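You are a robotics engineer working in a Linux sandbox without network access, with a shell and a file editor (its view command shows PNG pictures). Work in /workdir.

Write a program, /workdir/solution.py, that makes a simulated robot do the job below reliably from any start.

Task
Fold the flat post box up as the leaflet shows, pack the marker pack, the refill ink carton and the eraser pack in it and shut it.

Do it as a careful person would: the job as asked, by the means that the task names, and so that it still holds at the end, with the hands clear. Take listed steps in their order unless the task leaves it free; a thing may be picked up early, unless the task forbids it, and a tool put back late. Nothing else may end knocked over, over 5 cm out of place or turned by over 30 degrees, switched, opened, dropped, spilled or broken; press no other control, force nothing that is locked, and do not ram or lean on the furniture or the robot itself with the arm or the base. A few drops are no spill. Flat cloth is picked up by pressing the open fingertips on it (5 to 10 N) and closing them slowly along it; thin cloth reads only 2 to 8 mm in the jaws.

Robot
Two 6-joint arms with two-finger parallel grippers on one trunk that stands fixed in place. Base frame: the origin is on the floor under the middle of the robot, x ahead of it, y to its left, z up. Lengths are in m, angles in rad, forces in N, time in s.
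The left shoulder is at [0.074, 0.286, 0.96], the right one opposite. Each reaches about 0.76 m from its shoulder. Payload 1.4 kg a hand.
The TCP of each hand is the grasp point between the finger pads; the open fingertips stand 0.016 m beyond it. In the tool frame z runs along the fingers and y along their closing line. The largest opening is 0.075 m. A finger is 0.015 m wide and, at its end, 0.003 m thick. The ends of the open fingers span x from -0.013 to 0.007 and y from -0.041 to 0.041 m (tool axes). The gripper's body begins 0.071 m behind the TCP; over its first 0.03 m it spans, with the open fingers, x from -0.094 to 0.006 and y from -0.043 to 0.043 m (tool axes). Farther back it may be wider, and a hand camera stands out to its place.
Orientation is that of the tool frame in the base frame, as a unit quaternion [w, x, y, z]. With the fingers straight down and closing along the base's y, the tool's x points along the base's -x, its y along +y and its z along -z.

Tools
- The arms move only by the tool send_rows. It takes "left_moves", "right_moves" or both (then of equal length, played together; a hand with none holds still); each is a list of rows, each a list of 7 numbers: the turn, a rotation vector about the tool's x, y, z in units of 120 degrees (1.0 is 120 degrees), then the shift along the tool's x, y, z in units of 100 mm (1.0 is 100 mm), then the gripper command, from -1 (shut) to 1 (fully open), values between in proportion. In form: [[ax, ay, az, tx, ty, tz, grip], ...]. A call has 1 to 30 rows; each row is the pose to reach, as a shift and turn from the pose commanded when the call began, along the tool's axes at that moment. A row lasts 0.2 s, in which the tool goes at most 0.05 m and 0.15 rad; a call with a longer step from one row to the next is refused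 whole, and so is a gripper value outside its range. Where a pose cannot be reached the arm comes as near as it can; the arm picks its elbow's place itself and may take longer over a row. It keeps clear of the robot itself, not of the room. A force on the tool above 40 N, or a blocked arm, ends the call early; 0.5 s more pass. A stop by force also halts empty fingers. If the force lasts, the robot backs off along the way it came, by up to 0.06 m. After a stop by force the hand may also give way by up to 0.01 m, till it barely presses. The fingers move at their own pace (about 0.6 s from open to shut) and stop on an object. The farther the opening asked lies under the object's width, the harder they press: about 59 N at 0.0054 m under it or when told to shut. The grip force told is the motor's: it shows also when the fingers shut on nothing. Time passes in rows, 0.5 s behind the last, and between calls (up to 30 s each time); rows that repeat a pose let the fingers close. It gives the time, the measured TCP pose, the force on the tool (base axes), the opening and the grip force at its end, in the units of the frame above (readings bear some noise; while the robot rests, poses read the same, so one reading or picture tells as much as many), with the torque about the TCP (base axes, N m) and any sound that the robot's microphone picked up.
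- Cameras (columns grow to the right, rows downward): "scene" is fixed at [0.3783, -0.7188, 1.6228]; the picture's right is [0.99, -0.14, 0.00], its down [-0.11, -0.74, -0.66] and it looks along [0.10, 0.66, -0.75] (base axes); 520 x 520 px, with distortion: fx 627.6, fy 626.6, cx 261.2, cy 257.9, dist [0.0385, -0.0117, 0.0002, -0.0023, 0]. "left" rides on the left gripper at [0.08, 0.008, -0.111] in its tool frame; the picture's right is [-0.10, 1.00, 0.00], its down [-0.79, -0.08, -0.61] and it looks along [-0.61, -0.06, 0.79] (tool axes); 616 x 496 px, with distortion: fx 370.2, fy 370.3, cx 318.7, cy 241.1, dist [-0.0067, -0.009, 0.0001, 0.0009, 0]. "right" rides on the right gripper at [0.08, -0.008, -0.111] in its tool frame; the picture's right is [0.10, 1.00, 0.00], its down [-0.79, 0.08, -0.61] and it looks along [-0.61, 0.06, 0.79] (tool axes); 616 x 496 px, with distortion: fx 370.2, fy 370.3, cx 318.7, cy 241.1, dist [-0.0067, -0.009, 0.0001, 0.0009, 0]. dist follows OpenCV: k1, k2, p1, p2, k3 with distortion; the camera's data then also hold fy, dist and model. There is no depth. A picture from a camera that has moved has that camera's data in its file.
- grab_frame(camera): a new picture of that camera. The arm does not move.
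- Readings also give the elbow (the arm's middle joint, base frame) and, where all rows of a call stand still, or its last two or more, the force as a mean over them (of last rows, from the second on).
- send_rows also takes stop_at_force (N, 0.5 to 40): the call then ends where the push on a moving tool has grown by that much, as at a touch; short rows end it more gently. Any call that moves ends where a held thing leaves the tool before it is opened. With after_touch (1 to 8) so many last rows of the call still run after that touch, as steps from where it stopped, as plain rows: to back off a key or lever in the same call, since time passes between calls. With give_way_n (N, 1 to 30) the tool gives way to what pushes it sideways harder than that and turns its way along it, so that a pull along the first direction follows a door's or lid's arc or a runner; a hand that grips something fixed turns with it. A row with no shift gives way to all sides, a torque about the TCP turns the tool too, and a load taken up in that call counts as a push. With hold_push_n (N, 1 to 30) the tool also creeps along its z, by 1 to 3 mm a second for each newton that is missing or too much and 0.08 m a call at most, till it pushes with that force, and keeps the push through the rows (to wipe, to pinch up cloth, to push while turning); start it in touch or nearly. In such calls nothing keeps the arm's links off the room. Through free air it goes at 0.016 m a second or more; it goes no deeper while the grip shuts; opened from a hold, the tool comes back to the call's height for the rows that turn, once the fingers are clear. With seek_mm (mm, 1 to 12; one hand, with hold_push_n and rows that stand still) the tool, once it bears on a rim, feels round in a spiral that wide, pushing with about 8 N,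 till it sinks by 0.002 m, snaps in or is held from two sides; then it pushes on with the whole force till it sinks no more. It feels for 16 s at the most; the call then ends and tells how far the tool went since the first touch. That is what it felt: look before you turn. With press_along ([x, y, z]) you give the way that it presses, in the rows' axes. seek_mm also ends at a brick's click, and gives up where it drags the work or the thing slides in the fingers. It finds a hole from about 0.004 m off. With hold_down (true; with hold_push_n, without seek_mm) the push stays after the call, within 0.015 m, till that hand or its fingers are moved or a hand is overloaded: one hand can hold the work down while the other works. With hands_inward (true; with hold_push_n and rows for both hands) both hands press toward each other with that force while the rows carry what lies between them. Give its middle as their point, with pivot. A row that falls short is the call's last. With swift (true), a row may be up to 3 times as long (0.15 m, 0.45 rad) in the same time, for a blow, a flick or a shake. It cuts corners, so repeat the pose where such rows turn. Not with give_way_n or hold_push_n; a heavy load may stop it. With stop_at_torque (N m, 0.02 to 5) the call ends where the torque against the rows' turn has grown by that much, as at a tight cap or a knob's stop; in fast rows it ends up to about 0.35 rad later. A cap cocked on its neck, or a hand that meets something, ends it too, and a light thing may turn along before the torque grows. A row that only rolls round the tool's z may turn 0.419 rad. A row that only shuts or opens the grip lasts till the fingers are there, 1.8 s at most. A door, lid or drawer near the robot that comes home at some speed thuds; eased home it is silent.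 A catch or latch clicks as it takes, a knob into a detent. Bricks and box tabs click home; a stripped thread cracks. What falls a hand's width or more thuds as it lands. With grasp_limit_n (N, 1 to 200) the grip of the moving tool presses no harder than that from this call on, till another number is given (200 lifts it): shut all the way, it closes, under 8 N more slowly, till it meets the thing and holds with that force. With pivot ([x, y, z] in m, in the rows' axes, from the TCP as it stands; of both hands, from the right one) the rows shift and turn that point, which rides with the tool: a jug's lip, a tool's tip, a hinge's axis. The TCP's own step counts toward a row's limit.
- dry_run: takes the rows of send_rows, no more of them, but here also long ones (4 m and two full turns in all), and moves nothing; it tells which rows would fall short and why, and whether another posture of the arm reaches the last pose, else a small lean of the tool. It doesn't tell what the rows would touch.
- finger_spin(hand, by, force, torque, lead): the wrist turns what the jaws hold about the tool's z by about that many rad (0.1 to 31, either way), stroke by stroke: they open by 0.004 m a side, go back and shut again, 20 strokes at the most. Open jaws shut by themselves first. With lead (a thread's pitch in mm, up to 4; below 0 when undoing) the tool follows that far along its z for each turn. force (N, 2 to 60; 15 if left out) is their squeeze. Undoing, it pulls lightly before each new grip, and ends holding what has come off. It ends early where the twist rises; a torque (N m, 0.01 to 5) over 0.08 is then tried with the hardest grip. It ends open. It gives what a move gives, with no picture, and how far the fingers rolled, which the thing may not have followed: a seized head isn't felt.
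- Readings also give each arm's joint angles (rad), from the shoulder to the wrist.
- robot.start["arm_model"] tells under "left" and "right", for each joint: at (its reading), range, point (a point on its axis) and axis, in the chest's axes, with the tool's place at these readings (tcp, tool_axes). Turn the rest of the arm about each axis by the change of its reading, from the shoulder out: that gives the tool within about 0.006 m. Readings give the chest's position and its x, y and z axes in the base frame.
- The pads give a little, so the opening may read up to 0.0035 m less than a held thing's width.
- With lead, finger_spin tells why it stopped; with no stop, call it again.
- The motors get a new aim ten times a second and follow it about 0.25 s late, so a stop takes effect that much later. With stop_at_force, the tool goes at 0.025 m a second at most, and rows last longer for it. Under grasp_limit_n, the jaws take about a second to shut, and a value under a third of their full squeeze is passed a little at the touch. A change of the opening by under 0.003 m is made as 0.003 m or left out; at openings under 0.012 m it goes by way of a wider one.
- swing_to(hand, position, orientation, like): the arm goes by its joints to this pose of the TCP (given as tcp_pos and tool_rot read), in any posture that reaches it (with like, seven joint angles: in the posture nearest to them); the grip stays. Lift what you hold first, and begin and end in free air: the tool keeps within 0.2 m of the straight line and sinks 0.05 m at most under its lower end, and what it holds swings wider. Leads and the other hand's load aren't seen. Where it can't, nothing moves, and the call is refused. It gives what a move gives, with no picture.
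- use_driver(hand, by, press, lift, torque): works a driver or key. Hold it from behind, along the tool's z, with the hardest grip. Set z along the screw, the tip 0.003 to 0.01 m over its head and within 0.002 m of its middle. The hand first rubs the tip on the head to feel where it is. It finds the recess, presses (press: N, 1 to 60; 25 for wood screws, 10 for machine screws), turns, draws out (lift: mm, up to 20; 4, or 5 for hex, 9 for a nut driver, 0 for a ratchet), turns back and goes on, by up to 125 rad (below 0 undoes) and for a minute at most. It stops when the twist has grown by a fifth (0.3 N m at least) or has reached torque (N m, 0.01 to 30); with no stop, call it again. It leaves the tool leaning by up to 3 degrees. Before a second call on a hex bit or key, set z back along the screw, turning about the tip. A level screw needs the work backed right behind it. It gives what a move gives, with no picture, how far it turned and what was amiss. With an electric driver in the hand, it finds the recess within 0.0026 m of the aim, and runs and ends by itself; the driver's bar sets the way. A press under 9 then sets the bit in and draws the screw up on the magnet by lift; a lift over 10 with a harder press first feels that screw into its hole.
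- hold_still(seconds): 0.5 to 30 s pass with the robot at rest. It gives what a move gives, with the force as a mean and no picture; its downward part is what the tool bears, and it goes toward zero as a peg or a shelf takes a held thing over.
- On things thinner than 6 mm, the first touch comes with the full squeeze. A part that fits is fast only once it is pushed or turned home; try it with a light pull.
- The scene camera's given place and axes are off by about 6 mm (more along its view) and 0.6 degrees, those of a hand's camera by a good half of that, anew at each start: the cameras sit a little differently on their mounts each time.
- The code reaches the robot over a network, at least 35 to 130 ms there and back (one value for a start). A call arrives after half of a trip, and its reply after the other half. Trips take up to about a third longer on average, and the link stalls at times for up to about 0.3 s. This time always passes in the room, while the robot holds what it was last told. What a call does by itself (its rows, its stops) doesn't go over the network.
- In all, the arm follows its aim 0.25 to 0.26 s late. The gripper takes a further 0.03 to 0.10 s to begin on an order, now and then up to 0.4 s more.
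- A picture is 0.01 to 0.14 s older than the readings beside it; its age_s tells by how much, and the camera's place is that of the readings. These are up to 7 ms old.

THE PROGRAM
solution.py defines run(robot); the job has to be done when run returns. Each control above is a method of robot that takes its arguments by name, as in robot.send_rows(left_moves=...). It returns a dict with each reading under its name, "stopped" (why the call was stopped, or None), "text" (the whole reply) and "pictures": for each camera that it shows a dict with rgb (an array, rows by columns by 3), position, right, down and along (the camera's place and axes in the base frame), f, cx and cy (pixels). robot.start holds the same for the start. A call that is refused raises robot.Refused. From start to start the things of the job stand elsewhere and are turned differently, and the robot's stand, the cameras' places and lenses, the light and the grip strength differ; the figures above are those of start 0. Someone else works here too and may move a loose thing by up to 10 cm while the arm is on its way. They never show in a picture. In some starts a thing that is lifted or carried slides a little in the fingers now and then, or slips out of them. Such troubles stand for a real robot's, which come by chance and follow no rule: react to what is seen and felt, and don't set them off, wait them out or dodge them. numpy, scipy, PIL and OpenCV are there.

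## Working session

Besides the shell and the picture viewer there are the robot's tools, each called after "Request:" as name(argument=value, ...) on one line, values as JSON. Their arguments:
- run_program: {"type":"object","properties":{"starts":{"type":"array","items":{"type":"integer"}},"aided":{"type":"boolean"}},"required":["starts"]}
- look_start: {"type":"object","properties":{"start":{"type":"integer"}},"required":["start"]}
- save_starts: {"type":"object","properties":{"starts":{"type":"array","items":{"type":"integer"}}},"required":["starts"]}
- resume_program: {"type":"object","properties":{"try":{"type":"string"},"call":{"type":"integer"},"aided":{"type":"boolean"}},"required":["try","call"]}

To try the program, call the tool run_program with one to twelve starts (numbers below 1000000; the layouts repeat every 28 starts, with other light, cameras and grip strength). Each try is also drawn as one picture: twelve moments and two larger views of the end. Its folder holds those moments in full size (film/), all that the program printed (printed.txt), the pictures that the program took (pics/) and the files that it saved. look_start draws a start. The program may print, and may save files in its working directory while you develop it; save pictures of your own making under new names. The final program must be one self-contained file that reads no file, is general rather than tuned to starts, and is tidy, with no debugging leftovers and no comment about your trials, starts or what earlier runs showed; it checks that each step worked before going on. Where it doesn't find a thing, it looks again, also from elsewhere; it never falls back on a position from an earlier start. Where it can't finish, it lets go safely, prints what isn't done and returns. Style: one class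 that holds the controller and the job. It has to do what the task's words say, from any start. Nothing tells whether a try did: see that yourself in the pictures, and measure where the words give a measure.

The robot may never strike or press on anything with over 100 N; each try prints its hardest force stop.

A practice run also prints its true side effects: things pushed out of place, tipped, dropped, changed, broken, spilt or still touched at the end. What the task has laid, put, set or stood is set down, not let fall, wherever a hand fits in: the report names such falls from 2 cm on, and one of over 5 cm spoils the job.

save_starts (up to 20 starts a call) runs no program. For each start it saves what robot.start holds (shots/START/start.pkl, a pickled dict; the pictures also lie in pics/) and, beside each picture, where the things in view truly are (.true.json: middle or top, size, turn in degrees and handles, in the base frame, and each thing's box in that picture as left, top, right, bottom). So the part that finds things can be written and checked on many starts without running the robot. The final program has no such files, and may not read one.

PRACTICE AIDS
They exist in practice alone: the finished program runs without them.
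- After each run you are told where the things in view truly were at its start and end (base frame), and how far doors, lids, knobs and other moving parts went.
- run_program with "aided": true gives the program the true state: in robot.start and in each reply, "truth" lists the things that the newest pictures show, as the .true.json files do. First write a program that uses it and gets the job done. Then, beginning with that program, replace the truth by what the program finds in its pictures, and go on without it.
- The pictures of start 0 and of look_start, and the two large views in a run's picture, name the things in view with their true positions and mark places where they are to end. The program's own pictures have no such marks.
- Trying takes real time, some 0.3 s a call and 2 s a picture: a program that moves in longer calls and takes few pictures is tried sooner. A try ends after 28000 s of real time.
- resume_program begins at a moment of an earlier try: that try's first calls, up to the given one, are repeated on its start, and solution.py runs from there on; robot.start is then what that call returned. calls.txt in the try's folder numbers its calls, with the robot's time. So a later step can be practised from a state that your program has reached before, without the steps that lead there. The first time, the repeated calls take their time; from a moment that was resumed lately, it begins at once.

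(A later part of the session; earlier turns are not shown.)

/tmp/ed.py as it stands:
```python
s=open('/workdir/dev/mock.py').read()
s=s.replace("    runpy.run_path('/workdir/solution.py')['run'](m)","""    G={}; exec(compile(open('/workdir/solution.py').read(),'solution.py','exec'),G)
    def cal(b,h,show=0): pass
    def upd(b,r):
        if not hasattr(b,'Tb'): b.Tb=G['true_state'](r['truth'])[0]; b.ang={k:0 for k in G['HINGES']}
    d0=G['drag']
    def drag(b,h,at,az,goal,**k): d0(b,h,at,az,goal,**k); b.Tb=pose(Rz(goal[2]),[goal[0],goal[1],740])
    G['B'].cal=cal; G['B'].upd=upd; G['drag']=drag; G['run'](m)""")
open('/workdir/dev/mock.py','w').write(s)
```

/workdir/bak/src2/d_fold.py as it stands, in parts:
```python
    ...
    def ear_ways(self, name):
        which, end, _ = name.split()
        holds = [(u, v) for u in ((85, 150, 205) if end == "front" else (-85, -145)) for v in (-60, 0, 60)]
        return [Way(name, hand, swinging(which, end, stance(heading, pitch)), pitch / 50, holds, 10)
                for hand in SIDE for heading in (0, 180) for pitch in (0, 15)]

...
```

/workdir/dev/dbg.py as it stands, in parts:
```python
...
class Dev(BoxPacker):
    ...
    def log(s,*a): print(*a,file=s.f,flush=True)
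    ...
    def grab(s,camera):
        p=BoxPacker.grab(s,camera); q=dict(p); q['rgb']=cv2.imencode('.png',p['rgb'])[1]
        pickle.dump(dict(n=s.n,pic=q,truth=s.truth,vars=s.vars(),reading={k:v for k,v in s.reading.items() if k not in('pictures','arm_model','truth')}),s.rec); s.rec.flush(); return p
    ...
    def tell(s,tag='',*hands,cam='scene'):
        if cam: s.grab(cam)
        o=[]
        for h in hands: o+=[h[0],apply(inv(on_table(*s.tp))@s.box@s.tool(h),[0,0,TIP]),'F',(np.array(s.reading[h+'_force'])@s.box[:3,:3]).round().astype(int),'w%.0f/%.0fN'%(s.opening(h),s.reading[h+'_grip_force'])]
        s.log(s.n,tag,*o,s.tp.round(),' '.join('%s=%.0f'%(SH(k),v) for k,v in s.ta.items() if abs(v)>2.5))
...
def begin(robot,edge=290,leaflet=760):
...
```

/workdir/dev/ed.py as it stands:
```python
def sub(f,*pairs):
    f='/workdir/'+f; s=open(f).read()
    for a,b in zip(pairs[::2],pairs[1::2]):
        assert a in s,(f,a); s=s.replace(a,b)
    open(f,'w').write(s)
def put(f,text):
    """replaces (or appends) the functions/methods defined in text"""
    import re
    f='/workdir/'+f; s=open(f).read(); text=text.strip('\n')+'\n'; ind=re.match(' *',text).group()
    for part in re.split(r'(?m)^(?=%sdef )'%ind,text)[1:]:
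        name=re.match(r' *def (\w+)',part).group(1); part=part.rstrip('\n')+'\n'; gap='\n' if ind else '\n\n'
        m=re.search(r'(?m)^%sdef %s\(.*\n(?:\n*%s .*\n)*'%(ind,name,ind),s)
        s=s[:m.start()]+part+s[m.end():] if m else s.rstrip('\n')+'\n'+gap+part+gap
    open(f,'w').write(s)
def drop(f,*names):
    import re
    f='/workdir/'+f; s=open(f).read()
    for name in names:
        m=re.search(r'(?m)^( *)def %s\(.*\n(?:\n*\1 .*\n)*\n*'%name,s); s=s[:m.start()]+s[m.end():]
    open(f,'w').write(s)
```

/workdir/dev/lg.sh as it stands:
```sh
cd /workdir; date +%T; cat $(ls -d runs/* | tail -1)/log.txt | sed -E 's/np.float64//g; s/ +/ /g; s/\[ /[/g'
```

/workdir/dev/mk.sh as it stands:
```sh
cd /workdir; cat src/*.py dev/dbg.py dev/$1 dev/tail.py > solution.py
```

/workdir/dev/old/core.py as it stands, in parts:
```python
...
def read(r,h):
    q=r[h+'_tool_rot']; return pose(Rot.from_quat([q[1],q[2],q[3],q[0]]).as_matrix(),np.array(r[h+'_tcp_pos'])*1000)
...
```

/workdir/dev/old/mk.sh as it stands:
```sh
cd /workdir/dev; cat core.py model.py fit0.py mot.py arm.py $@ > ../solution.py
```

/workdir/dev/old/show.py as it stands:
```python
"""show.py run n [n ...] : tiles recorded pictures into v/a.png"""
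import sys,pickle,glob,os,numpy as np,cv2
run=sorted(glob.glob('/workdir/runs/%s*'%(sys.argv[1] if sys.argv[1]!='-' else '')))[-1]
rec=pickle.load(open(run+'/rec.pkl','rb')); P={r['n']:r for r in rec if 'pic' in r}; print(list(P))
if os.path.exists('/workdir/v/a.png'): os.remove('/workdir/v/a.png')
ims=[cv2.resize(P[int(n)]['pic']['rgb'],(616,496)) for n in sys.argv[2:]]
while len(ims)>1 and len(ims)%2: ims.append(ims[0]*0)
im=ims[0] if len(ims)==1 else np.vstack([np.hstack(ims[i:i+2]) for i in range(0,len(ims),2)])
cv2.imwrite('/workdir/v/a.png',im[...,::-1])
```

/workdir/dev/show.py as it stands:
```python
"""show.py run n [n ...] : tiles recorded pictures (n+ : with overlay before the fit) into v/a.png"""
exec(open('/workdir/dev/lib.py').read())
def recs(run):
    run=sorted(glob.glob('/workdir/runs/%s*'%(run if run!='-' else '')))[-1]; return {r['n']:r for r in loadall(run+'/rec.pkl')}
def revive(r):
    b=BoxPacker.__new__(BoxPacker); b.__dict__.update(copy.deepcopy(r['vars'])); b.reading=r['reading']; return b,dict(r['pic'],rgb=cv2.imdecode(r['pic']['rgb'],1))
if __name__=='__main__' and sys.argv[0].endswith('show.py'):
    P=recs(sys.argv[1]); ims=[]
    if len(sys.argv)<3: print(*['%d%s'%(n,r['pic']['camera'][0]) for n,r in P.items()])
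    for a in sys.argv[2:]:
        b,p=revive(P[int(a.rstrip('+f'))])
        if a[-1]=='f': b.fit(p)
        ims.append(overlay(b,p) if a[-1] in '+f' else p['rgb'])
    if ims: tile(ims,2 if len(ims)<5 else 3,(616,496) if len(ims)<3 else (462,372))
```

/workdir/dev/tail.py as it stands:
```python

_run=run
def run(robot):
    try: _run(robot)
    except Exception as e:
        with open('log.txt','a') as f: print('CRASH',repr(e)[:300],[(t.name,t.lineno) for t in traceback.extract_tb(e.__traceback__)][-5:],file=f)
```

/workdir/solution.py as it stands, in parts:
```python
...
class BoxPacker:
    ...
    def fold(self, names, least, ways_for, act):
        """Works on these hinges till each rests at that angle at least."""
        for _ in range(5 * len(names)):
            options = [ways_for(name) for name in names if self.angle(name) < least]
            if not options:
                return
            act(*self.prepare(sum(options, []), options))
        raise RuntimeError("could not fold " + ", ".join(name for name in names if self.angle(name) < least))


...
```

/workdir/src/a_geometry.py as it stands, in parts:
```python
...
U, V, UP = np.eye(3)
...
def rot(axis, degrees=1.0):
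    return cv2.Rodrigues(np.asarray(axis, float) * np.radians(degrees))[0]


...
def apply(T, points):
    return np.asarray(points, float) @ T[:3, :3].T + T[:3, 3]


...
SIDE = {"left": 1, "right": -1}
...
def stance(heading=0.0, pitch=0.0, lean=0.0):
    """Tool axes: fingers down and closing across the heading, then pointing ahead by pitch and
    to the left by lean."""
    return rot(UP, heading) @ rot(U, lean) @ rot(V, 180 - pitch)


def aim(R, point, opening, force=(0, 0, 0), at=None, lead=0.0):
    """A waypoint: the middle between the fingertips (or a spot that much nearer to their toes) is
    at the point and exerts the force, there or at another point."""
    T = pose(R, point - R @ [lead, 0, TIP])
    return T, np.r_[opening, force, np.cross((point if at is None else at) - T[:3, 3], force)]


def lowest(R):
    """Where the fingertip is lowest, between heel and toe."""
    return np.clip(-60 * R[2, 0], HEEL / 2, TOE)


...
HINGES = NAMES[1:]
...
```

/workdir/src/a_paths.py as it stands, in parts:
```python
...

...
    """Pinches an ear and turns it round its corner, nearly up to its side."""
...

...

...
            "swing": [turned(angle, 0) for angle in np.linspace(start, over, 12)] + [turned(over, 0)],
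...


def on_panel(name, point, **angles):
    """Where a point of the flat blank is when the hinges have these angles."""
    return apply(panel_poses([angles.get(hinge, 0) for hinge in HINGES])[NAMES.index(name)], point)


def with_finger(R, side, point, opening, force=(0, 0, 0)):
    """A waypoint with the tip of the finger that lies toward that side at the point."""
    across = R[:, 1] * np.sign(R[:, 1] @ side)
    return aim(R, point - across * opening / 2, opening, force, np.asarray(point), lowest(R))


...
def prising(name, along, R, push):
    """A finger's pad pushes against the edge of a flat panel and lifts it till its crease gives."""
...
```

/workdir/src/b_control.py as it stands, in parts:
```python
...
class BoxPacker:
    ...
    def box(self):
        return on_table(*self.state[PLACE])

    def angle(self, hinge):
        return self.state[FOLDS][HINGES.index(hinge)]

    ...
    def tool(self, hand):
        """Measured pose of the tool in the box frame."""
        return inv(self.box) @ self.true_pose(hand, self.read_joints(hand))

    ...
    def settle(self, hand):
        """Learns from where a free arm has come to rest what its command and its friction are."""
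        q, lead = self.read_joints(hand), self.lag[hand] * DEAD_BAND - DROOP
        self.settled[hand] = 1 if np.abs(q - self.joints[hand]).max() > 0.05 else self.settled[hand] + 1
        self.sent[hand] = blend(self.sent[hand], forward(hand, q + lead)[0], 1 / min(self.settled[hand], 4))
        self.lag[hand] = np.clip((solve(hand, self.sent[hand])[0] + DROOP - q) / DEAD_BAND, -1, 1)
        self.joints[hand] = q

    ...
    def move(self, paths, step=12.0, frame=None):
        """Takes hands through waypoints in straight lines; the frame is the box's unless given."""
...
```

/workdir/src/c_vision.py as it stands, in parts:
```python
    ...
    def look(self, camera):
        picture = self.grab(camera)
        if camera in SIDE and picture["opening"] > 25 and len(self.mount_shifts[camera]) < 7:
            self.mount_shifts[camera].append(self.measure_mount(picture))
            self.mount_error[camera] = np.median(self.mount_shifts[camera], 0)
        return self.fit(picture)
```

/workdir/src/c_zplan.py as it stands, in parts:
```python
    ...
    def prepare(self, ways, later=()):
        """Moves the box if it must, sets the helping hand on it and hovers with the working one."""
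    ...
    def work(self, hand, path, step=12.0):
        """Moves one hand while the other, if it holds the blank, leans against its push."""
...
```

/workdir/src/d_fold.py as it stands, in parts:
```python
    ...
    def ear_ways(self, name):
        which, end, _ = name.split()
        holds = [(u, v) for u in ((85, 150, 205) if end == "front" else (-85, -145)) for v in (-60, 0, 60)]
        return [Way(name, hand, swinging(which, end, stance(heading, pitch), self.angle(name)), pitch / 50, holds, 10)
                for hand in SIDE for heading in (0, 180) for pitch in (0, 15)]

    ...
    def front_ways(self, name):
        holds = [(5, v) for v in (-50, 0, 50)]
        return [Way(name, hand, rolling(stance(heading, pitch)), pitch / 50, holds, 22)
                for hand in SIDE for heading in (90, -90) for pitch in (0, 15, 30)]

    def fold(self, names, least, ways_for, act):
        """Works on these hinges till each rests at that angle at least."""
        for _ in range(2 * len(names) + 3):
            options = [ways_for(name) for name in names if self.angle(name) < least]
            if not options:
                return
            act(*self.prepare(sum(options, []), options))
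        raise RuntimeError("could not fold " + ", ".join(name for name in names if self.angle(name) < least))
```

```bash
sh /workdir/dev/lg.sh
```

```text
13:04:17
2 look l 0.86 [4.5 -0. 0.2] 
way left side left [0.2 -0.1 -1. ] ((-40.0), (-13.5)) [0.6 0.1 -0.8]
9 look l 0.85 [3.4 -3.7 0.4] 
15 lift l [4.4 95.3 27. ] F [5 9 -2] w61/6N [441. 29. 10.] ls=26
17 look l 0.85 [4.5 -2.5 0.7] ls=7(7)
way left side left [0.2 -0.1 -1. ] ((-40.0), (-13.5)) [0.6 0.1 -0.8]
23 bend l [4.1 52.8 27.9] F [-8 8 11] w26/2N [441. 29. 10.] lfe=-7 ls=138 lbe=-7
25 over l [3.3 50.7 26. ] F [-3 5 14] w26/1N [441. 29. 10.] lfe=-16 ls=143 lbe=-16
27 over l [3.3 49.4 24.7] F [-3 6 18] w26/1N [441. 29. 10.] lfe=-26 ls=146 lbe=-26
29 over l [1.7 48.1 21.8] F [0 7 20] w27/2N [442. 29. 10.] lfe=-39 ls=150 lbe=-39
31 look l 0.85 [0.5 -0.9 0.4] ls=82(84) lfe=-10?(-22) lbe=-10?(-22)
carry to [400. 100. 10.1] left
way right side right [0.2 0.1 -1. ] ((-40.0), (13.5)) [0.2 -0.4 -0.9]
45 look r 0.86 [-5.1 0.3 0.4] 
51 lift r [1.8 -98. 25.3] F [6 -10 -1] w61/5N [400. 99. 9.] lfe=-22 ls=84 rs=23 lbe=-22
53 look r 0.85 [-3.4 -1. 0.1] rs=6(6)
way right side right [0.2 0.1 -1. ] ((-40.0), (13.5)) [0.2 -0.4 -0.9]
55 look r 0.86 [-3.7 -0.9 0.2] 
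59 bend r [-0.4 -49.1 30.6] F [-8 -9 8] w26/1N [400. 99. 9.] lfe=-22 rfe=-7 ls=84 rs=138 lbe=-22 rbe=-7
61 over r [-1.5 -46.9 27.4] F [-10 -9 14] w26/1N [400. 99. 9.] lfe=-22 rfe=-17 ls=84 rs=143 lbe=-22 rbe=-17
63 over r [-1.2 -46. 26. ] F [-8 -9 14] w26/1N [400. 99. 10.] lfe=-22 rfe=-25 ls=84 rs=146 lbe=-22 rbe=-25
65 over r [-1.8 -44.7 24.7] F [-5 -7 16] w26/0N [400. 99. 10.] lfe=-22 rfe=-33 ls=84 rs=148 lbe=-22 rbe=-33
67 look r 0.86 [-3.3 -0.2 -0.1] rs=81(83) rfe=-10?(-15) rbe=-10?(-15)
way left front ear left [-0.2 -0.1 -1. ] (85, -60) [0.4 0.2 -0.9]
72 look r 0.83 [-4.4 2.1 0.1] 
81 ear l [-10. 82.7 29.1] F [3 -3 -2] w0/45N [401. 99. 10.] lfe=-22 rfe=-15 ls=84 rs=83 lbe=-22 rbe=-15
83 look l 0.75 [-1.2 -1. -0.2] ls=85(84) lfe=88(-22)
way left front ear left [-0.2 -0.1 -1. ] (85, -60) [0.4 0.2 -0.9]
89 ear l [-8.7 81.8 30.6] F [3 -2 -2] w0/45N [401. 99. 10.] lfe=-22 rfe=-15 ls=84 rs=83 lbe=-22 rbe=-15
91 look l 0.75 [-0.4 -0.7 -0.1] ls=85(84) lfe=89(-22)
way left front ear left [-0.2 -0.1 -1. ] (85, -60) [0.4 0.2 -0.9]
97 ear l [-8.6 82.6 30.3] F [4 -2 -2] w0/45N [401. 99. 10.] lfe=-22 rfe=-15 ls=84 rs=83 lbe=-22 rbe=-15
99 look l 0.76 [-0.3 -1.2 -0.2] ls=85(84) lfe=88(-22)
way left front ear left [-0.2 -0.1 -1. ] (85, -60) [0.4 0.2 -0.9]
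105 ear l [-9.3 83.2 29.5] F [1 -1 -2] w0/46N [401. 99. 10.] lfe=-22 rfe=-15 ls=84 rs=83 lbe=-22 rbe=-15
107 look l 0.75 [0.1 -0.7 -0.3] ls=85(84) lfe=89(-22)
way left front ear left [-0.2 -0.1 -1. ] (85, -60) [0.4 0.2 -0.9]
113 ear l [-8.2 82.5 29.9] F [3 -3 -2] w0/41N [401. 99. 10.] lfe=-22 rfe=-15 ls=84 rs=83 lbe=-22 rbe=-15
115 look l 0.72 [-0.1 -1. -0.4] ls=85(84) lfe=85?(-22)
way left front ear left [-0.2 -0.1 -1. ] (85, -60) [0.4 0.2 -0.9]
121 ear l [-7.1 81.6 30.1] F [3 -3 -3] w0/43N [401. 99. 10.] lfe=-22 rfe=-15 ls=84 rs=83 lbe=-22 rbe=-15
123 look l 0.75 [-0.5 -1.1 -0.4] ls=85(84) lfe=89(-22)
way left front ear left [-0.2 -0.1 -1. ] (85, -60) [0.4 0.2 -0.9]
129 ear l [-8.6 82.5 30.1] F [3 -2 -2] w0/45N [402. 99. 10.] lfe=-22 rfe=-15 ls=84 rs=83 lbe=-22 rbe=-15
131 look l 0.76 [-0.2 -1.2 -0.4] ls=85(84) lfe=88(-22)
way left front ear left [-0.2 -0.1 -1. ] (85, -60) [0.4 0.2 -0.9]
137 ear l [-9.3 82.7 29.7] F [2 -3 -2] w0/45N [402. 99. 10.] lfe=-22 rfe=-15 ls=84 rs=83 lbe=-22 rbe=-15
139 look l 0.76 [-0.1 -1.1 -0.3] ls=86(84) lfe=88(-22)
way left front ear left [-0.2 -0.1 -1. ] (85, -60) [0.4 0.2 -0.9]
145 ear l [-6.9 82.8 30.8] F [3 -2 -2] w0/42N [402. 99. 10.] lfe=-22 rfe=-15 ls=84 rs=83 lbe=-22 rbe=-15
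147 look l 0.76 [-0.1 -0.9 -0.4] ls=85(84) lfe=88(-22)
way left front ear left [-0.2 -0.1 -1. ] (85, -60) [0.4 0.2 -0.9]
153 ear l [-6.2 81.9 30.9] F [3 -2 -2] w0/46N [402. 99. 10.] lfe=-22 rfe=-15 ls=84 rs=83 lbe=-22 rbe=-15
155 look l 0.76 [-0.1 -0.8 -0.3] ls=86(84) lfe=89(-22)
way left front ear left [-0.2 -0.1 -1. ] (85, -60) [0.4 0.2 -0.9]
161 ear l [-8.8 82.1 30.5] F [4 -3 -2] w0/43N [402. 99. 10.] lfe=-22 rfe=-15 ls=84 rs=83 lbe=-22 rbe=-15
163 look l 0.76 [-0. -0.7 -0.4] ls=86(84) lfe=88(-22)
way left front ear left [-0.2 -0.1 -1. ] (85, -60) [0.4 0.2 -0.9]
169 ear l [-7.6 82.5 30.3] F [3 -1 -2] w0/45N [402. 99. 10.] lfe=-22 rfe=-15 ls=84 rs=83 lbe=-22 rbe=-15
171 look l 0.75 [0. -0.8 -0.4] ls=85(84) lfe=89(-22)
way left front ear left [-0.2 -0.1 -1. ] (85, -60) [0.4 0.2 -0.9]
177 ear l [-7.6 82.6 30.5] F [3 -2 -2] w0/45N [402. 99. 10.] lfe=-22 rfe=-15 ls=84 rs=83 lbe=-22 rbe=-15
179 look l 0.76 [-0.1 -0.9 -0.3] ls=86(84) lfe=89(-22)
way left front ear left [-0.2 -0.1 -1. ] (85, -60) [0.4 0.2 -0.9]
185 ear l [-8.2 83.1 30.9] F [3 -2 -2] w0/42N [402. 99. 10.] lfe=-22 rfe=-15 ls=84 rs=83 lbe=-22 rbe=-15
187 look l 0.75 [-0.2 -0.7 -0.3] ls=86(84) lfe=89(-22)
way left front ear left [-0.2 -0.1 -1. ] (85, -60) [0.4 0.2 -0.9]
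193 ear l [-7.2 82.4 30.9] F [3 -3 -2] w0/45N [403. 99. 10.] lfe=-22 rfe=-15 ls=84 rs=83 lbe=-22 rbe=-15
195 look l 0.75 [-0.4 -1. -0.4] ls=86(84) lfe=88(-22)
way left front ear left [-0.2 -0.1 -1. ] (85, -60) [0.4 0.2 -0.9]
201 ear l [-8.4 82. 30.3] F [2 -2 -2] w0/42N [403. 99. 10.] lfe=-22 rfe=-15 ls=84 rs=83 lbe=-22 rbe=-15
203 look l 0.75 [-0.1 -1.1 -0.4] ls=85(84) lfe=89(-22)
way left front ear left [-0.2 -0.1 -1. ] (85, -60) [0.4 0.2 -0.9]
209 ear l [-8.4 81.2 30. ] F [0 0 -2] w0/46N [403. 99. 10.] lfe=-22 rfe=-15 ls=84 rs=83 lbe=-22 rbe=-15
211 look l 0.75 [-0. -0.9 -0.4] ls=85(84) lfe=88(-22)
way left front ear left [-0.2 -0.1 -1. ] (85, -60) [0.4 0.2 -0.9]
217 ear l [-8.1 81.7 30.9] F [0 -1 -2] w0/45N [403. 100. 10.] lfe=-22 rfe=-15 ls=84 rs=83 lbe=-22 rbe=-15
219 look l 0.76 [0.1 -0.8 -0.3] ls=86(84) lfe=88(-22)
way left front ear left [-0.2 -0.1 -1. ] (85, -60) [0.4 0.2 -0.9]
225 ear l [-7.1 82.2 31.1] F [4 -3 -3] w0/45N [403. 100. 10.] lfe=-22 rfe=-15 ls=84 rs=83 lbe=-22 rbe=-15
227 look l 0.76 [-0.1 -1. -0.3] ls=86(84) lfe=89(-22)
way left front ear left [-0.2 -0.1 -1. ] (85, -60) [0.4 0.2 -0.9]
233 ear l [-8.3 82.6 30.6] F [1 -2 -1] w0/45N [403. 100. 10.] lfe=-22 rfe=-15 ls=84 rs=83 lbe=-22 rbe=-15
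235 look l 0.76 [-0.1 -1.5 -0.3] ls=85(84) lfe=88(-22)
CRASH RuntimeError('could not fold left front ear, left back ear, right front ear, right back ear') [('run', 1150), ('run', 1144), ('fold', 1052)]
```

```bash
cd /workdir && cat > /tmp/e.py <<'EOF'
exec(open('/workdir/dev/ed.py').read())
put('src/a_paths.py','''
def swinging(which, end, R, now, over=163):
    """Pinches an ear and turns it round its corner, nearly up to its side."""
    away, inward, start = (-U if end == "front" else U), -SIDE[which] * V, max(now, 26)

    def turned(angle, opening, height=31):
        Q, turn = (rot(np.cross(away, inward), a) for a in (angle, max(angle, start)))
        return aim(turn @ R, 58.3 * away - 91.5 * inward + Q @ away * 46 + height * UP, opening, lead=lowest(R))

    return {"grip": [turned(now + 3, 60), turned(start, 16), turned(start, 0), turned(start, 0)],
            "swing": [turned(angle, 0) for angle in np.linspace(start, over, 12)] + [turned(over, 0)],
            "release": [turned(angle, 0) for angle in np.linspace(over, 90, 5)]
            + [turned(90, 24), turned(90, 24), turned(90, 24, 75)]}
''')
sub('src/d_fold.py','swinging(which, end, stance(heading, pitch))','swinging(which, end, stance(heading, pitch), self.angle(name))','range(5 * len(names))','range(2 * len(names) + 3)')
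EOF
python3 /tmp/e.py; python3 dev/show.py 035 83f 81; cat > dev/x.py <<'EOF'
def run(robot):
    b=begin(robot)
    b.fold(['left side','right side'],80,b.flat_ways,b.fold_flat)
    b.fold([h for h in HINGES if 'ear' in h],70,b.ear_ways,b.fold_ear)
    _,h,S=b.prepare(b.front_ways('front'))
    b.tell('ready',h)
EOF
sh dev/mk.sh x.py
```

```text
(no output)
```

View /workdir/v/a.png

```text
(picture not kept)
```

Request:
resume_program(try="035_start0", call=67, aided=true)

```text
start 0: the program ran to its end; ended at 389 s after 91 calls; force stops 0; side effects: post box is still touched; picture: runs/036_start0/film.png
truly, at the start (base frame, m): flat post box middle [0.441, 0.028, 0.741], turned -80.0 degrees; marker pack middle [0.481, -0.239, 0.758], turned 106.0 degrees; flat post box inside top [0.442, 0.029, 0.743], turned -80.0 degrees; refill ink carton middle [0.568, -0.238, 0.76], turned 99.0 degrees; eraser pack middle [0.639, -0.19, 0.757], turned 111.0 degrees; flat post box inner wall middle [0.303, 0.005, 0.741], turned to -0.0 degrees (shut 90.0, open 0.0); flat post box wall top middle [0.329, 0.009, 0.741], turned to -0.0 degrees (shut 90.0, open 0.0); flat post box front wall middle [0.356, 0.014, 0.741], turned to -0.0 degrees (shut 90.0, open 0.0); flat post box left front ear middle [0.335, 0.128, 0.741], turned to -0.0 degrees (shut 90.0, open 0.0); flat post box right front ear middle [0.374, -0.1, 0.741], turned to -0.0 degrees (shut 90.0, open 0.0); flat post box left side middle [0.421, 0.142, 0.741], turned to 0.0 degrees (shut 90.0, open 0.0); flat post box right side middle [0.46, -0.086, 0.741], turned to 0.0 degrees (shut 90.0, open 0.0); flat post box back wall middle [0.525, 0.043, 0.741], turned to -0.0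 degrees (shut 90.0, open 0.0); flat post box left back ear middle [0.505, 0.156, 0.741], turned to 0.0 degrees (shut 90.0, open 0.0); flat post box right back ear middle [0.544, -0.071, 0.741], turned to 0.0 degrees (shut 90.0, open 0.0); flat post box lid middle [0.605, 0.056, 0.741], turned to -0.0 degrees (shut 90.0, open 0.0)
truly, at the end (base frame, m): flat post box middle [0.404, 0.175, 0.741], turned 1.0 degrees; marker pack middle [0.481, -0.239, 0.758], turned 106.0 degrees; flat post box inside top [0.404, 0.176, 0.743], turned 1.0 degrees; refill ink carton middle [0.568, -0.238, 0.76], turned 99.0 degrees; eraser pack middle [0.639, -0.19, 0.757], turned 111.0 degrees; flat post box left side middle [0.31, 0.173, 0.766], turned to 84.3 degrees (shut 90.0, open 0.0); flat post box left back ear middle [0.335, 0.234, 0.768], turned to 85.3 degrees (shut 90.0, open 0.0); flat post box left front ear middle [0.34, 0.113, 0.768], turned to 85.5 degrees (shut 90.0, open 0.0); flat post box inner wall middle [0.407, 0.035, 0.742], turned to 0.1 degrees (shut 90.0, open 0.0); flat post box wall top middle [0.406, 0.062, 0.742], turned to -0.1 degrees (shut 90.0, open 0.0); flat post box back wall middle [0.402, 0.261, 0.741], turned to 0.0 degrees (shut 90.0, open 0.0); flat post box front wall middle [0.406, 0.089, 0.742], turned to 0.1 degrees (shut 90.0, open 0.0); flat post box right front ear middle [0.47, 0.116, 0.769], turned to 86.3 degrees (shut 90.0, open 0.0); flat post box right back ear middle [0.47, 0.237, 0.768], turned to 85.1 degrees (shut 90.0, open 0.0); flat post box right side middle [0.498, 0.177, 0.766], turned to 83.5 degrees (shut 90.0, open 0.0); flat post box lid middle [0.4, 0.341, 0.742], turned to 0.0 degrees (shut 90.0, open 0.0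)
truly, parts that move: flat post box inner wall turns from 90 (shut) to 0 (open) degrees: -0 at the start, -0 to 1.3 on the way, 0.1 at the end; flat post box wall top turns from 90 (shut) to 0 (open) degrees: -0 at the start, -0.1 to 0.6 on the way, -0.1 at the end; flat post box front wall turns from 90 (shut) to 0 (open) degrees: -0 at the start, -2.6 to 0.6 on the way, 0.1 at the end; flat post box left front ear turns from 90 (shut) to 0 (open) degrees: -0 at the start, -39.3 to 162.3 on the way, 85.5 at the end; flat post box right front ear turns from 90 (shut) to 0 (open) degrees: -0 at the start, -33.2 to 162.8 on the way, 86.3 at the end; flat post box left side turns from 90 (shut) to 0 (open) degrees: 0 at the start, 0 to 150.1 on the way, 84.3 at the end; flat post box right side turns from 90 (shut) to 0 (open) degrees: 0 at the start, 0 to 148.4 on the way, 83.5 at the end; flat post box back wall turns from 90 (shut) to 0 (open) degrees: -0 at the start, -1.9 to 0.8 on the way, 0 at the end
```

```bash
sh /workdir/dev/lg.sh
```

```text
13:15:44
resumed 035_start0 67
carry to [425. 125. 33.5] left
way left back ear left [0. -0. -1.] (-85, -60) [0.4 0.2 -0.9]
87 ear l [9.7 78.5 31.5] F [0 -4 -2] w2/59N [428. 126. 32.] lfe=-22 rfe=-15 ls=90 rs=82 lbe=162 rbe=-15
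89 look l 0.83 [-0.3 1.9 0.2] ls=86(84) lbe=87(86)
carry to [400. 75. 7.9] left
way left front ear left [-0. -0. -1.] (150, -60) [0.4 0.4 -0.8]
110 ear l [-15.1 78.2 29. ] F [4 -3 -2] w2/59N [404. 76. 7.] lfe=162 rfe=-15 ls=90 rs=82 lbe=85 rbe=-15
112 look l 0.85 [-1.2 1. -0.1] ls=87(84) lfe=85(86)
way right front ear right [-0. 0. -1.] (150, 60) [-0. -0.5 -0.9]
125 ear r [-16.2 -78.4 29.3] F [-2 -1 0] w2/59N [405. 75. 7.] lfe=86 rfe=163 ls=84 rs=90 lbe=85 rbe=-15
127 look r 0.81 [-2. -0.9 0.3] rs=78(83) rfe=86(86)
carry to [400. 175. 91.8] left
135 look l 0.75 [-4. -0.2 -0.3] 
way right back ear left [-0. -0. -1.] (-145, -60) [0.4 -0.2 -0.9]
138 look r 0.81 [-3.8 1.2 -0.2] 
146 ear l [13. -74.8 29.1] F [1 1 0] w2/59N [403. 175. 91.] front=-3 lfe=86 rfe=86 ls=84 rs=90 lbe=85 rbe=160
148 look l 0.80 [-3.3 1.5 0.2] rs=81(84) rbe=85(85)
way front right [0.4 -0.3 -0.9] (5, 50) [-0.4 -0.2 -0.9]
156 look r 0.75 [-5.5 1. -0.1] 
158 ready r [-154.3 -6.8 66.3] F [1 -1 1] w30/0N [404. 175. 91.] lfe=86 rfe=86 ls=84 rs=84 lbe=85 rbe=85
```

```bash
cd /workdir && cat > dev/y.py <<'EOF'
def run(robot):
    b=begin(robot); h='right'
    R0=rot(V,25)@b.tool(h)[:3,:3]; hd=90 if R0[1,0]<0 else -90; R=stance(hd,20)
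    def W(front,top,op,force=(0,0,0),u=-152,side=-U,lean=5,inner=0,dz=0):
        return with_finger(rot(V,-lean)@R,side,on_panel('inner',(u,0,0),front=front,top=top,inner=inner)+dz*UP,op,np.array(force))
    def go(tag,path,step=8): b.work(h,path,step); b.tell(tag,h,cam=h)
    P=prising('front',0,R,12); 
    b.move({h:[W(0,0,60,u=-169,dz=30)]}); b.settle(h); b.move({h:[W(0,0,60,u=-169,dz=10)]})
    go('land',[W(0,0,60,u=-169,dz=5),W(0,0,60,(0,0,-3.5),-169)],4)
    go('push',[W(0,0,60,(12,0,-3.5),-163)],4)
    go('lift',[W(a,0,60,rot(V,a)@(12,0,a/8),-163) for a in (0,3,10,20,30)],5)
    go('rel',[W(24,0,60,(4,0,0),-163),W(24,0,60,u=-175,dz=15)])
    b.look(h); a=b.angle('front')
    go('enter',[W(0,0,60,u=-172,dz=15),W(0,0,60,u=-172,dz=5),W(0,0,60,(6,0,0),u=-162,dz=5)])
    go('raise',[W(20,0,50,(7,0,1),-163,dz=-9),W(45,0,40,(4,0,1),-163,dz=-11),W(70,0,26,(3,0,0)),W(90,0,26,(3,0,0))])
    for t in (20,45,70,90,110): go('over',[W(92,t,20,rot(V,t)@U*7)])
    go('rel',[W(92,60,26),W(70,45,26),W(40,35,26),W(40,35,26,dz=40)],15); b.tell('end',h)
EOF
sh dev/mk.sh y.py; python3 dev/mock.py 036 158 2>&1 | tail -4
```

```text
call 170 arms gap 11
call 171 right at limit [0.9, 1.25, 0.34, 1.25, 1.78, 0.81]
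resumed 036_start0 157
 mock ok 171 calls 20.2 s
```

```bash
cd /workdir; head -3 runs/036_start0/calls.txt; tail -2 runs/036_start0/calls.txt
```

```text
1 0.1 s grab_frame
2 0.9 s grab_frame
3 5.9 s send_rows
157 389.2 s send_rows
158 389.3 s grab_frame
```

Request:
resume_program(try="036_start0", call=158, aided=true)

```text
start 0: the program ran to its end; ended at 420 s after 28 calls; force stops 0; side effects: post box is still touched; picture: runs/037_start0/film.png
truly, at the start (base frame, m): flat post box middle [0.441, 0.028, 0.741], turned -80.0 degrees; marker pack middle [0.481, -0.239, 0.758], turned 106.0 degrees; flat post box inside top [0.442, 0.029, 0.743], turned -80.0 degrees; refill ink carton middle [0.568, -0.238, 0.76], turned 99.0 degrees; eraser pack middle [0.639, -0.19, 0.757], turned 111.0 degrees; flat post box inner wall middle [0.303, 0.005, 0.741], turned to -0.0 degrees (shut 90.0, open 0.0); flat post box wall top middle [0.329, 0.009, 0.741], turned to -0.0 degrees (shut 90.0, open 0.0); flat post box front wall middle [0.356, 0.014, 0.741], turned to -0.0 degrees (shut 90.0, open 0.0); flat post box left front ear middle [0.335, 0.128, 0.741], turned to -0.0 degrees (shut 90.0, open 0.0); flat post box right front ear middle [0.374, -0.1, 0.741], turned to -0.0 degrees (shut 90.0, open 0.0); flat post box left side middle [0.421, 0.142, 0.741], turned to 0.0 degrees (shut 90.0, open 0.0); flat post box right side middle [0.46, -0.086, 0.741], turned to 0.0 degrees (shut 90.0, open 0.0); flat post box back wall middle [0.525, 0.043, 0.741], turned to -0.0 degrees (shut 90.0, open 0.0); flat post box left back ear middle [0.505, 0.156, 0.741], turned to 0.0 degrees (shut 90.0, open 0.0); flat post box right back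 ear middle [0.544, -0.071, 0.741], turned to 0.0 degrees (shut 90.0, open 0.0); flat post box lid middle [0.605, 0.056, 0.741], turned to -0.0 degrees (shut 90.0, open 0.0)
truly, at the end (base frame, m): flat post box middle [0.404, 0.173, 0.741], turned 1.0 degrees; marker pack middle [0.481, -0.239, 0.758], turned 106.0 degrees; flat post box inside top [0.404, 0.175, 0.743], turned 1.0 degrees; refill ink carton middle [0.568, -0.238, 0.76], turned 99.0 degrees; eraser pack middle [0.639, -0.19, 0.757], turned 111.0 degrees; flat post box left side middle [0.31, 0.171, 0.766], turned to 84.3 degrees (shut 90.0, open 0.0); flat post box left back ear middle [0.336, 0.232, 0.768], turned to 85.3 degrees (shut 90.0, open 0.0); flat post box left front ear middle [0.341, 0.112, 0.768], turned to 85.5 degrees (shut 90.0, open 0.0); flat post box back wall middle [0.402, 0.259, 0.741], turned to 0.0 degrees (shut 90.0, open 0.0); flat post box front wall middle [0.406, 0.088, 0.742], turned to 0.7 degrees (shut 90.0, open 0.0); flat post box right front ear middle [0.471, 0.115, 0.769], turned to 86.3 degrees (shut 90.0, open 0.0); flat post box wall top middle [0.407, 0.06, 0.742], turned to -0.5 degrees (shut 90.0, open 0.0); flat post box inner wall middle [0.407, 0.033, 0.742], turned to -0.3 degrees (shut 90.0, open 0.0); flat post box right back ear middle [0.47, 0.235, 0.768], turned to 85.1 degrees (shut 90.0, open 0.0); flat post box right side middle [0.498, 0.175, 0.766], turned to 83.5 degrees (shut 90.0, open 0.0); flat post box lid middle [0.401, 0.34, 0.742], turned to 0.0 degrees (shut 90.0, open 0.0)
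truly, parts that move: flat post box inner wall turns from 90 (shut) to 0 (open) degrees: -0 at the start, -0.3 to 1.3 on the way, -0.3 at the end; flat post box wall top turns from 90 (shut) to 0 (open) degrees: -0 at the start, -0.5 to 0.6 on the way, -0.5 at the end; flat post box front wall turns from 90 (shut) to 0 (open) degrees: -0 at the start, -2.6 to 0.7 on the way, 0.7 at the end; flat post box left front ear turns from 90 (shut) to 0 (open) degrees: -0 at the start, -22.1 to 162.3 on the way, 85.5 at the end; flat post box right front ear turns from 90 (shut) to 0 (open) degrees: -0 at the start, -15.2 to 162.8 on the way, 86.3 at the end; flat post box left side turns from 90 (shut) to 0 (open) degrees: 0 at the start, 0 to 90.3 on the way, 84.3 at the end; flat post box right side turns from 90 (shut) to 0 (open) degrees: 0 at the start, 0 to 90.3 on the way, 83.5 at the end; flat post box back wall turns from 90 (shut) to 0 (open) degrees: -0 at the start, -1.9 to 0.8 on the way, 0 at the end
```

```bash
sh /workdir/dev/lg.sh; cd /workdir; python3 dev/show.py -
```

```text
13:24:13
resumed 036_start0 157
161 land r [-140.3 -4.3 4.8] F [-5 7 6] w60/0N [404. 175. 91.] lfe=86 rfe=86 ls=84 rs=84 lbe=85 rbe=85
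163 push r [-128.4 0.4 6.8] F [-13 2 2] w61/3N [404. 175. 91.] lfe=86 rfe=86 ls=84 rs=84 lbe=85 rbe=85
165 lift r [-67.3 13.6 72.4] F [-3 4 -2] w60/0N [404. 174. 91.] lfe=86 rfe=86 ls=84 rs=84 lbe=85 rbe=85
167 rel r [-133.4 -4.5 66.5] F [7 -6 -2] w60/0N [404. 174. 91.] lfe=86 rfe=86 ls=84 rs=84 lbe=85 rbe=85
170 enter r [-102.2 -2.4 26.4] F [-5 3 0] w60/0N [404. 174. 91.] lfe=86 rfe=86 ls=84 rs=84 lbe=85 rbe=85
172 raise r [-36.6 -0.3 99.7] F [6 -6 1] w25/0N [404. 174. 91.] lfe=86 rfe=86 ls=84 rs=84 lbe=85 rbe=85
174 over r [-9.5 7. 102.8] F [-2 2 2] w20/0N [404. 174. 91.] lfe=86 rfe=86 ls=84 rs=84 lbe=85 rbe=85
176 over r [-11. 14.4 67.4] F [0 -1 2] w20/0N [404. 174. 91.] lfe=86 rfe=86 ls=84 rs=84 lbe=85 rbe=85
178 over r [-19.7 17.1 33.3] F [0 -1 -1] w20/0N [404. 174. 91.] lfe=86 rfe=86 ls=84 rs=84 lbe=85 rbe=85
180 over r [-26.1 15.1 17.7] F [-5 5 2] w20/0N [404. 174. 91.] lfe=86 rfe=86 ls=84 rs=84 lbe=85 rbe=85
182 over r [-29.8 10.5 7.7] F [4 0 3] w20/0N [404. 174. 91.] lfe=86 rfe=86 ls=84 rs=84 lbe=85 rbe=85
184 rel r [-98.3 -5.9 115.3] F [-3 3 -3] w26/0N [404. 173. 91.] lfe=86 rfe=86 ls=84 rs=84 lbe=85 rbe=85
185 end r [-98.3 -5.9 115.3] F [-3 3 -3] w26/0N [404. 173. 91.] lfe=86 rfe=86 ls=84 rs=84 lbe=85 rbe=85
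161r 163r 165r 167r 168r 170r 172r 174r 176r 178r 180r 182r 184r 185s
```

```bash
cd /workdir && cp dev/y.py dev/y_front.py && cat > dev/y.py <<'EOF'
def run(robot):
    b=begin(robot); h='right'
    R0=rot(V,25)@b.tool(h)[:3,:3]; hd=90 if R0[1,0]<0 else -90
    for pitch,lean,op in ((20,5,60),(35,5,60),(25,12,30)):
      R=stance(hd,pitch)
      def W(front,force=(0,0,0),u=-163,dz=0):
        return with_finger(rot(V,-lean)@R,-U,on_panel('inner',(u,v,0),front=front)+dz*UP,op,np.array(force))
      def Z(): return apply(b.tool(h),[7,op/2*np.sign(-R[0,1]),16])
      for name,down,seq in (('A',3.5,[(12,3.5)]),('B',3.5,[(5,3.5),(5,9),(12,9)]),('C',7,[(12,7)]),('D',3.5,[(7,3.5)]),('E',3.5,[(6,3.5),(6,9)])):
        t=[]
        for v in (-20,0,20):
          b.move({h:[W(0,u=-169,dz=20),W(0,u=-169,dz=10)]}); b.settle(h)
          b.work(h,[W(0,u=-169,dz=5),W(0,(0,0,-down),-169)],4); z0=Z()
          b.work(h,[W(0,(p,0,-d)) for p,d in seq],4); z1=Z(); F=np.array(b.reading[h+'_force'])@b.box[:3,:3]; p=seq[-1][0]
          b.work(h,[W(a,(p,0,a/8)) for a in (0,3,6)],5); b.grab(h)
          t.append('%.1f (%.1f,%.1f) F%d,%d a=%.0f |'%(z0[2],z1[0]+163.7,z1[2],F[0],F[2],b.ta['front']+b.ta['top']*.5+b.ta['inner']*.5))
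          b.work(h,[W(6,(3,0,0)),W(6,u=-172),W(0,u=-172,dz=20),W(0,u=-150,dz=20),W(0,u=-150,dz=6),W(0,(0,0,-3),u=-150,dz=3),W(0,u=-150,dz=20)],8)
        b.log(pitch,lean,name,*t,b.tp)
EOF
sh dev/mk.sh y.py; python3 dev/mock.py 036 158 2>&1 | tail -1
```

```text
 mock ok 382 calls 410.2 s
```

Request:
resume_program(try="036_start0", call=158, aided=true)

```text
start 0: the program ran to its end; ended at 946 s after 270 calls; force stops 0; side effects: post box is still touched; picture: runs/038_start0/film.png
truly, at the start (base frame, m): flat post box middle [0.441, 0.028, 0.741], turned -80.0 degrees; marker pack middle [0.481, -0.239, 0.758], turned 106.0 degrees; flat post box inside top [0.442, 0.029, 0.743], turned -80.0 degrees; refill ink carton middle [0.568, -0.238, 0.76], turned 99.0 degrees; eraser pack middle [0.639, -0.19, 0.757], turned 111.0 degrees; flat post box inner wall middle [0.303, 0.005, 0.741], turned to -0.0 degrees (shut 90.0, open 0.0); flat post box wall top middle [0.329, 0.009, 0.741], turned to -0.0 degrees (shut 90.0, open 0.0); flat post box front wall middle [0.356, 0.014, 0.741], turned to -0.0 degrees (shut 90.0, open 0.0); flat post box left front ear middle [0.335, 0.128, 0.741], turned to -0.0 degrees (shut 90.0, open 0.0); flat post box right front ear middle [0.374, -0.1, 0.741], turned to -0.0 degrees (shut 90.0, open 0.0); flat post box left side middle [0.421, 0.142, 0.741], turned to 0.0 degrees (shut 90.0, open 0.0); flat post box right side middle [0.46, -0.086, 0.741], turned to 0.0 degrees (shut 90.0, open 0.0); flat post box back wall middle [0.525, 0.043, 0.741], turned to -0.0 degrees (shut 90.0, open 0.0); flat post box left back ear middle [0.505, 0.156, 0.741], turned to 0.0 degrees (shut 90.0,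 open 0.0); flat post box right back ear middle [0.544, -0.071, 0.741], turned to 0.0 degrees (shut 90.0, open 0.0); flat post box lid middle [0.605, 0.056, 0.741], turned to -0.0 degrees (shut 90.0, open 0.0)
truly, at the end (base frame, m): flat post box middle [0.411, 0.165, 0.741], turned 0.0 degrees; marker pack middle [0.481, -0.239, 0.758], turned 106.0 degrees; flat post box inside top [0.411, 0.166, 0.743], turned 0.0 degrees; refill ink carton middle [0.568, -0.238, 0.76], turned 99.0 degrees; eraser pack middle [0.639, -0.19, 0.757], turned 111.0 degrees; flat post box left side middle [0.317, 0.165, 0.766], turned to 84.2 degrees (shut 90.0, open 0.0); flat post box inner wall middle [0.41, 0.025, 0.741], turned to 0.1 degrees (shut 90.0, open 0.0); flat post box wall top middle [0.41, 0.052, 0.742], turned to -0.1 degrees (shut 90.0, open 0.0); flat post box left back ear middle [0.344, 0.225, 0.768], turned to 85.1 degrees (shut 90.0, open 0.0); flat post box front wall middle [0.411, 0.079, 0.742], turned to 0.0 degrees (shut 90.0, open 0.0); flat post box left front ear middle [0.346, 0.104, 0.768], turned to 85.4 degrees (shut 90.0, open 0.0); flat post box back wall middle [0.411, 0.251, 0.741], turned to 0.0 degrees (shut 90.0, open 0.0); flat post box right front ear middle [0.476, 0.105, 0.769], turned to 86.2 degrees (shut 90.0, open 0.0); flat post box right back ear middle [0.478, 0.225, 0.768], turned to 85.0 degrees (shut 90.0, open 0.0); flat post box right side middle [0.505, 0.165, 0.766], turned to 83.4 degrees (shut 90.0, open 0.0); flat post box lid middle [0.411, 0.331, 0.742], turned to -0.0 degrees (shut 90.0, open 0.0)
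truly, parts that move: flat post box inner wall turns from 90 (shut) to 0 (open) degrees: -0 at the start, -0 to 5.8 on the way, 0.1 at the end; flat post box wall top turns from 90 (shut) to 0 (open) degrees: -0 at the start, -0.2 to 6.5 on the way, -0.1 at the end; flat post box front wall turns from 90 (shut) to 0 (open) degrees: -0 at the start, -0 to 7.8 on the way, 0 at the end; flat post box left front ear turns from 90 (shut) to 0 (open) degrees: -0 at the start, -0 to 85.5 on the way, 85.4 at the end; flat post box right front ear turns from 90 (shut) to 0 (open) degrees: -0 at the start, -0 to 86.3 on the way, 86.2 at the end; flat post box left side turns from 90 (shut) to 0 (open) degrees: 0 at the start, 0 to 84.3 on the way, 84.2 at the end; flat post box right side turns from 90 (shut) to 0 (open) degrees: 0 at the start, 0 to 83.5 on the way, 83.4 at the end; flat post box back wall turns from 90 (shut) to 0 (open) degrees: -0 at the start, -0 to -0 on the way, 0 at the end
```

```bash
sh /workdir/dev/lg.sh
```

```text
13:39:14
resumed 036_start0 157
20 5 A 0.6 (6.2,1.9) F-8,0 a=14 | 1.0 (5.1,1.6) F-13,1 a=12 | 0.7 (4.7,1.5) F-11,1 a=11 | [404.2 173.7 91.2]
20 5 B -0.1 (4.4,1.2) F-4,6 a=11 | 0.7 (4.3,1.2) F-7,7 a=12 | 0.4 (2.9,1.0) F-6,6 a=11 | [404.9 172.4 91. ]
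20 5 C -0.3 (4.0,0.9) F-14,4 a=12 | -0.1 (2.7,0.5) F-15,4 a=11 | -0.0 (3.2,1.9) F-14,4 a=11 | [405.1 171.6 91. ]
20 5 D 0.4 (1.3,1.5) F-4,4 a=7 | -0.0 (0.1,0.6) F-10,3 a=8 | 0.2 (0.5,1.0) F-8,3 a=7 | [405.8 170.6 90.9]
20 5 E 0.1 (-0.3,0.7) F-2,8 a=7 | 0.7 (-1.0,-0.2) F-6,9 a=8 | 0.4 (-0.5,0.2) F-8,9 a=7 | [406.3 170.1 90.8]
35 5 A -0.4 (0.9,1.1) F-11,2 a=10 | 0.3 (1.2,2.5) F-12,2 a=11 | -0.0 (0.8,1.3) F-10,1 a=10 | [406.6 169.4 90.8]
35 5 B -0.8 (0.9,0.5) F-15,7 a=11 | -0.2 (-0.2,-0.3) F-14,8 a=11 | 0.4 (-0.6,0.4) F-11,7 a=10 | [407.1 168.7 90.6]
35 5 C -0.9 (0.0,0.6) F-12,6 a=11 | -0.7 (0.1,0.8) F-10,6 a=11 | -0.5 (-0.5,0.8) F-14,6 a=11 | [407.6 168.3 90.7]
35 5 D 2.2 (19.1,4.2) F-3,3 a=0 | -0.4 (-1.9,0.6) F-12,4 a=6 | 0.1 (-2.3,1.2) F-11,4 a=7 | [407.8 167.7 90.6]
35 5 E 1.9 (11.7,2.2) F-5,11 a=0 | -0.1 (-3.4,-0.1) F-4,11 a=6 | 0.3 (-3.7,-0.4) F-6,11 a=6 | [408.4 167.4 90.3]
25 12 A 1.9 (49.9,9.7) F-3,1 a=0 | 2.1 (49.3,9.6) F-3,1 a=0 | 2.3 (47.5,11.4) F-4,0 a=-0 | [408.8 166.6 90.3]
25 12 B 2.5 (37.0,3.7) F-6,6 a=0 | 2.4 (35.0,4.5) F-7,6 a=0 | 2.4 (39.2,4.2) F-5,5 a=0 | [409.4 166.1 90.2]
25 12 C 1.5 (44.9,4.9) F-2,3 a=0 | 2.2 (44.1,5.3) F0,1 a=0 | 2.2 (42.2,4.1) F-5,3 a=0 | [409.9 165.3 90. ]
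25 12 D 2.7 (25.5,5.2) F-2,1 a=0 | 2.2 (25.0,3.9) F-6,3 a=0 | 2.4 (22.2,4.7) F0,1 a=0 | [410.1 165.1 90. ]
25 12 E 2.3 (16.6,2.7) F-6,10 a=0 | 3.4 (17.1,2.5) F-4,11 a=0 | 2.7 (12.8,2.6) F-4,10 a=0 | [410.7 164.7 89.8]
```

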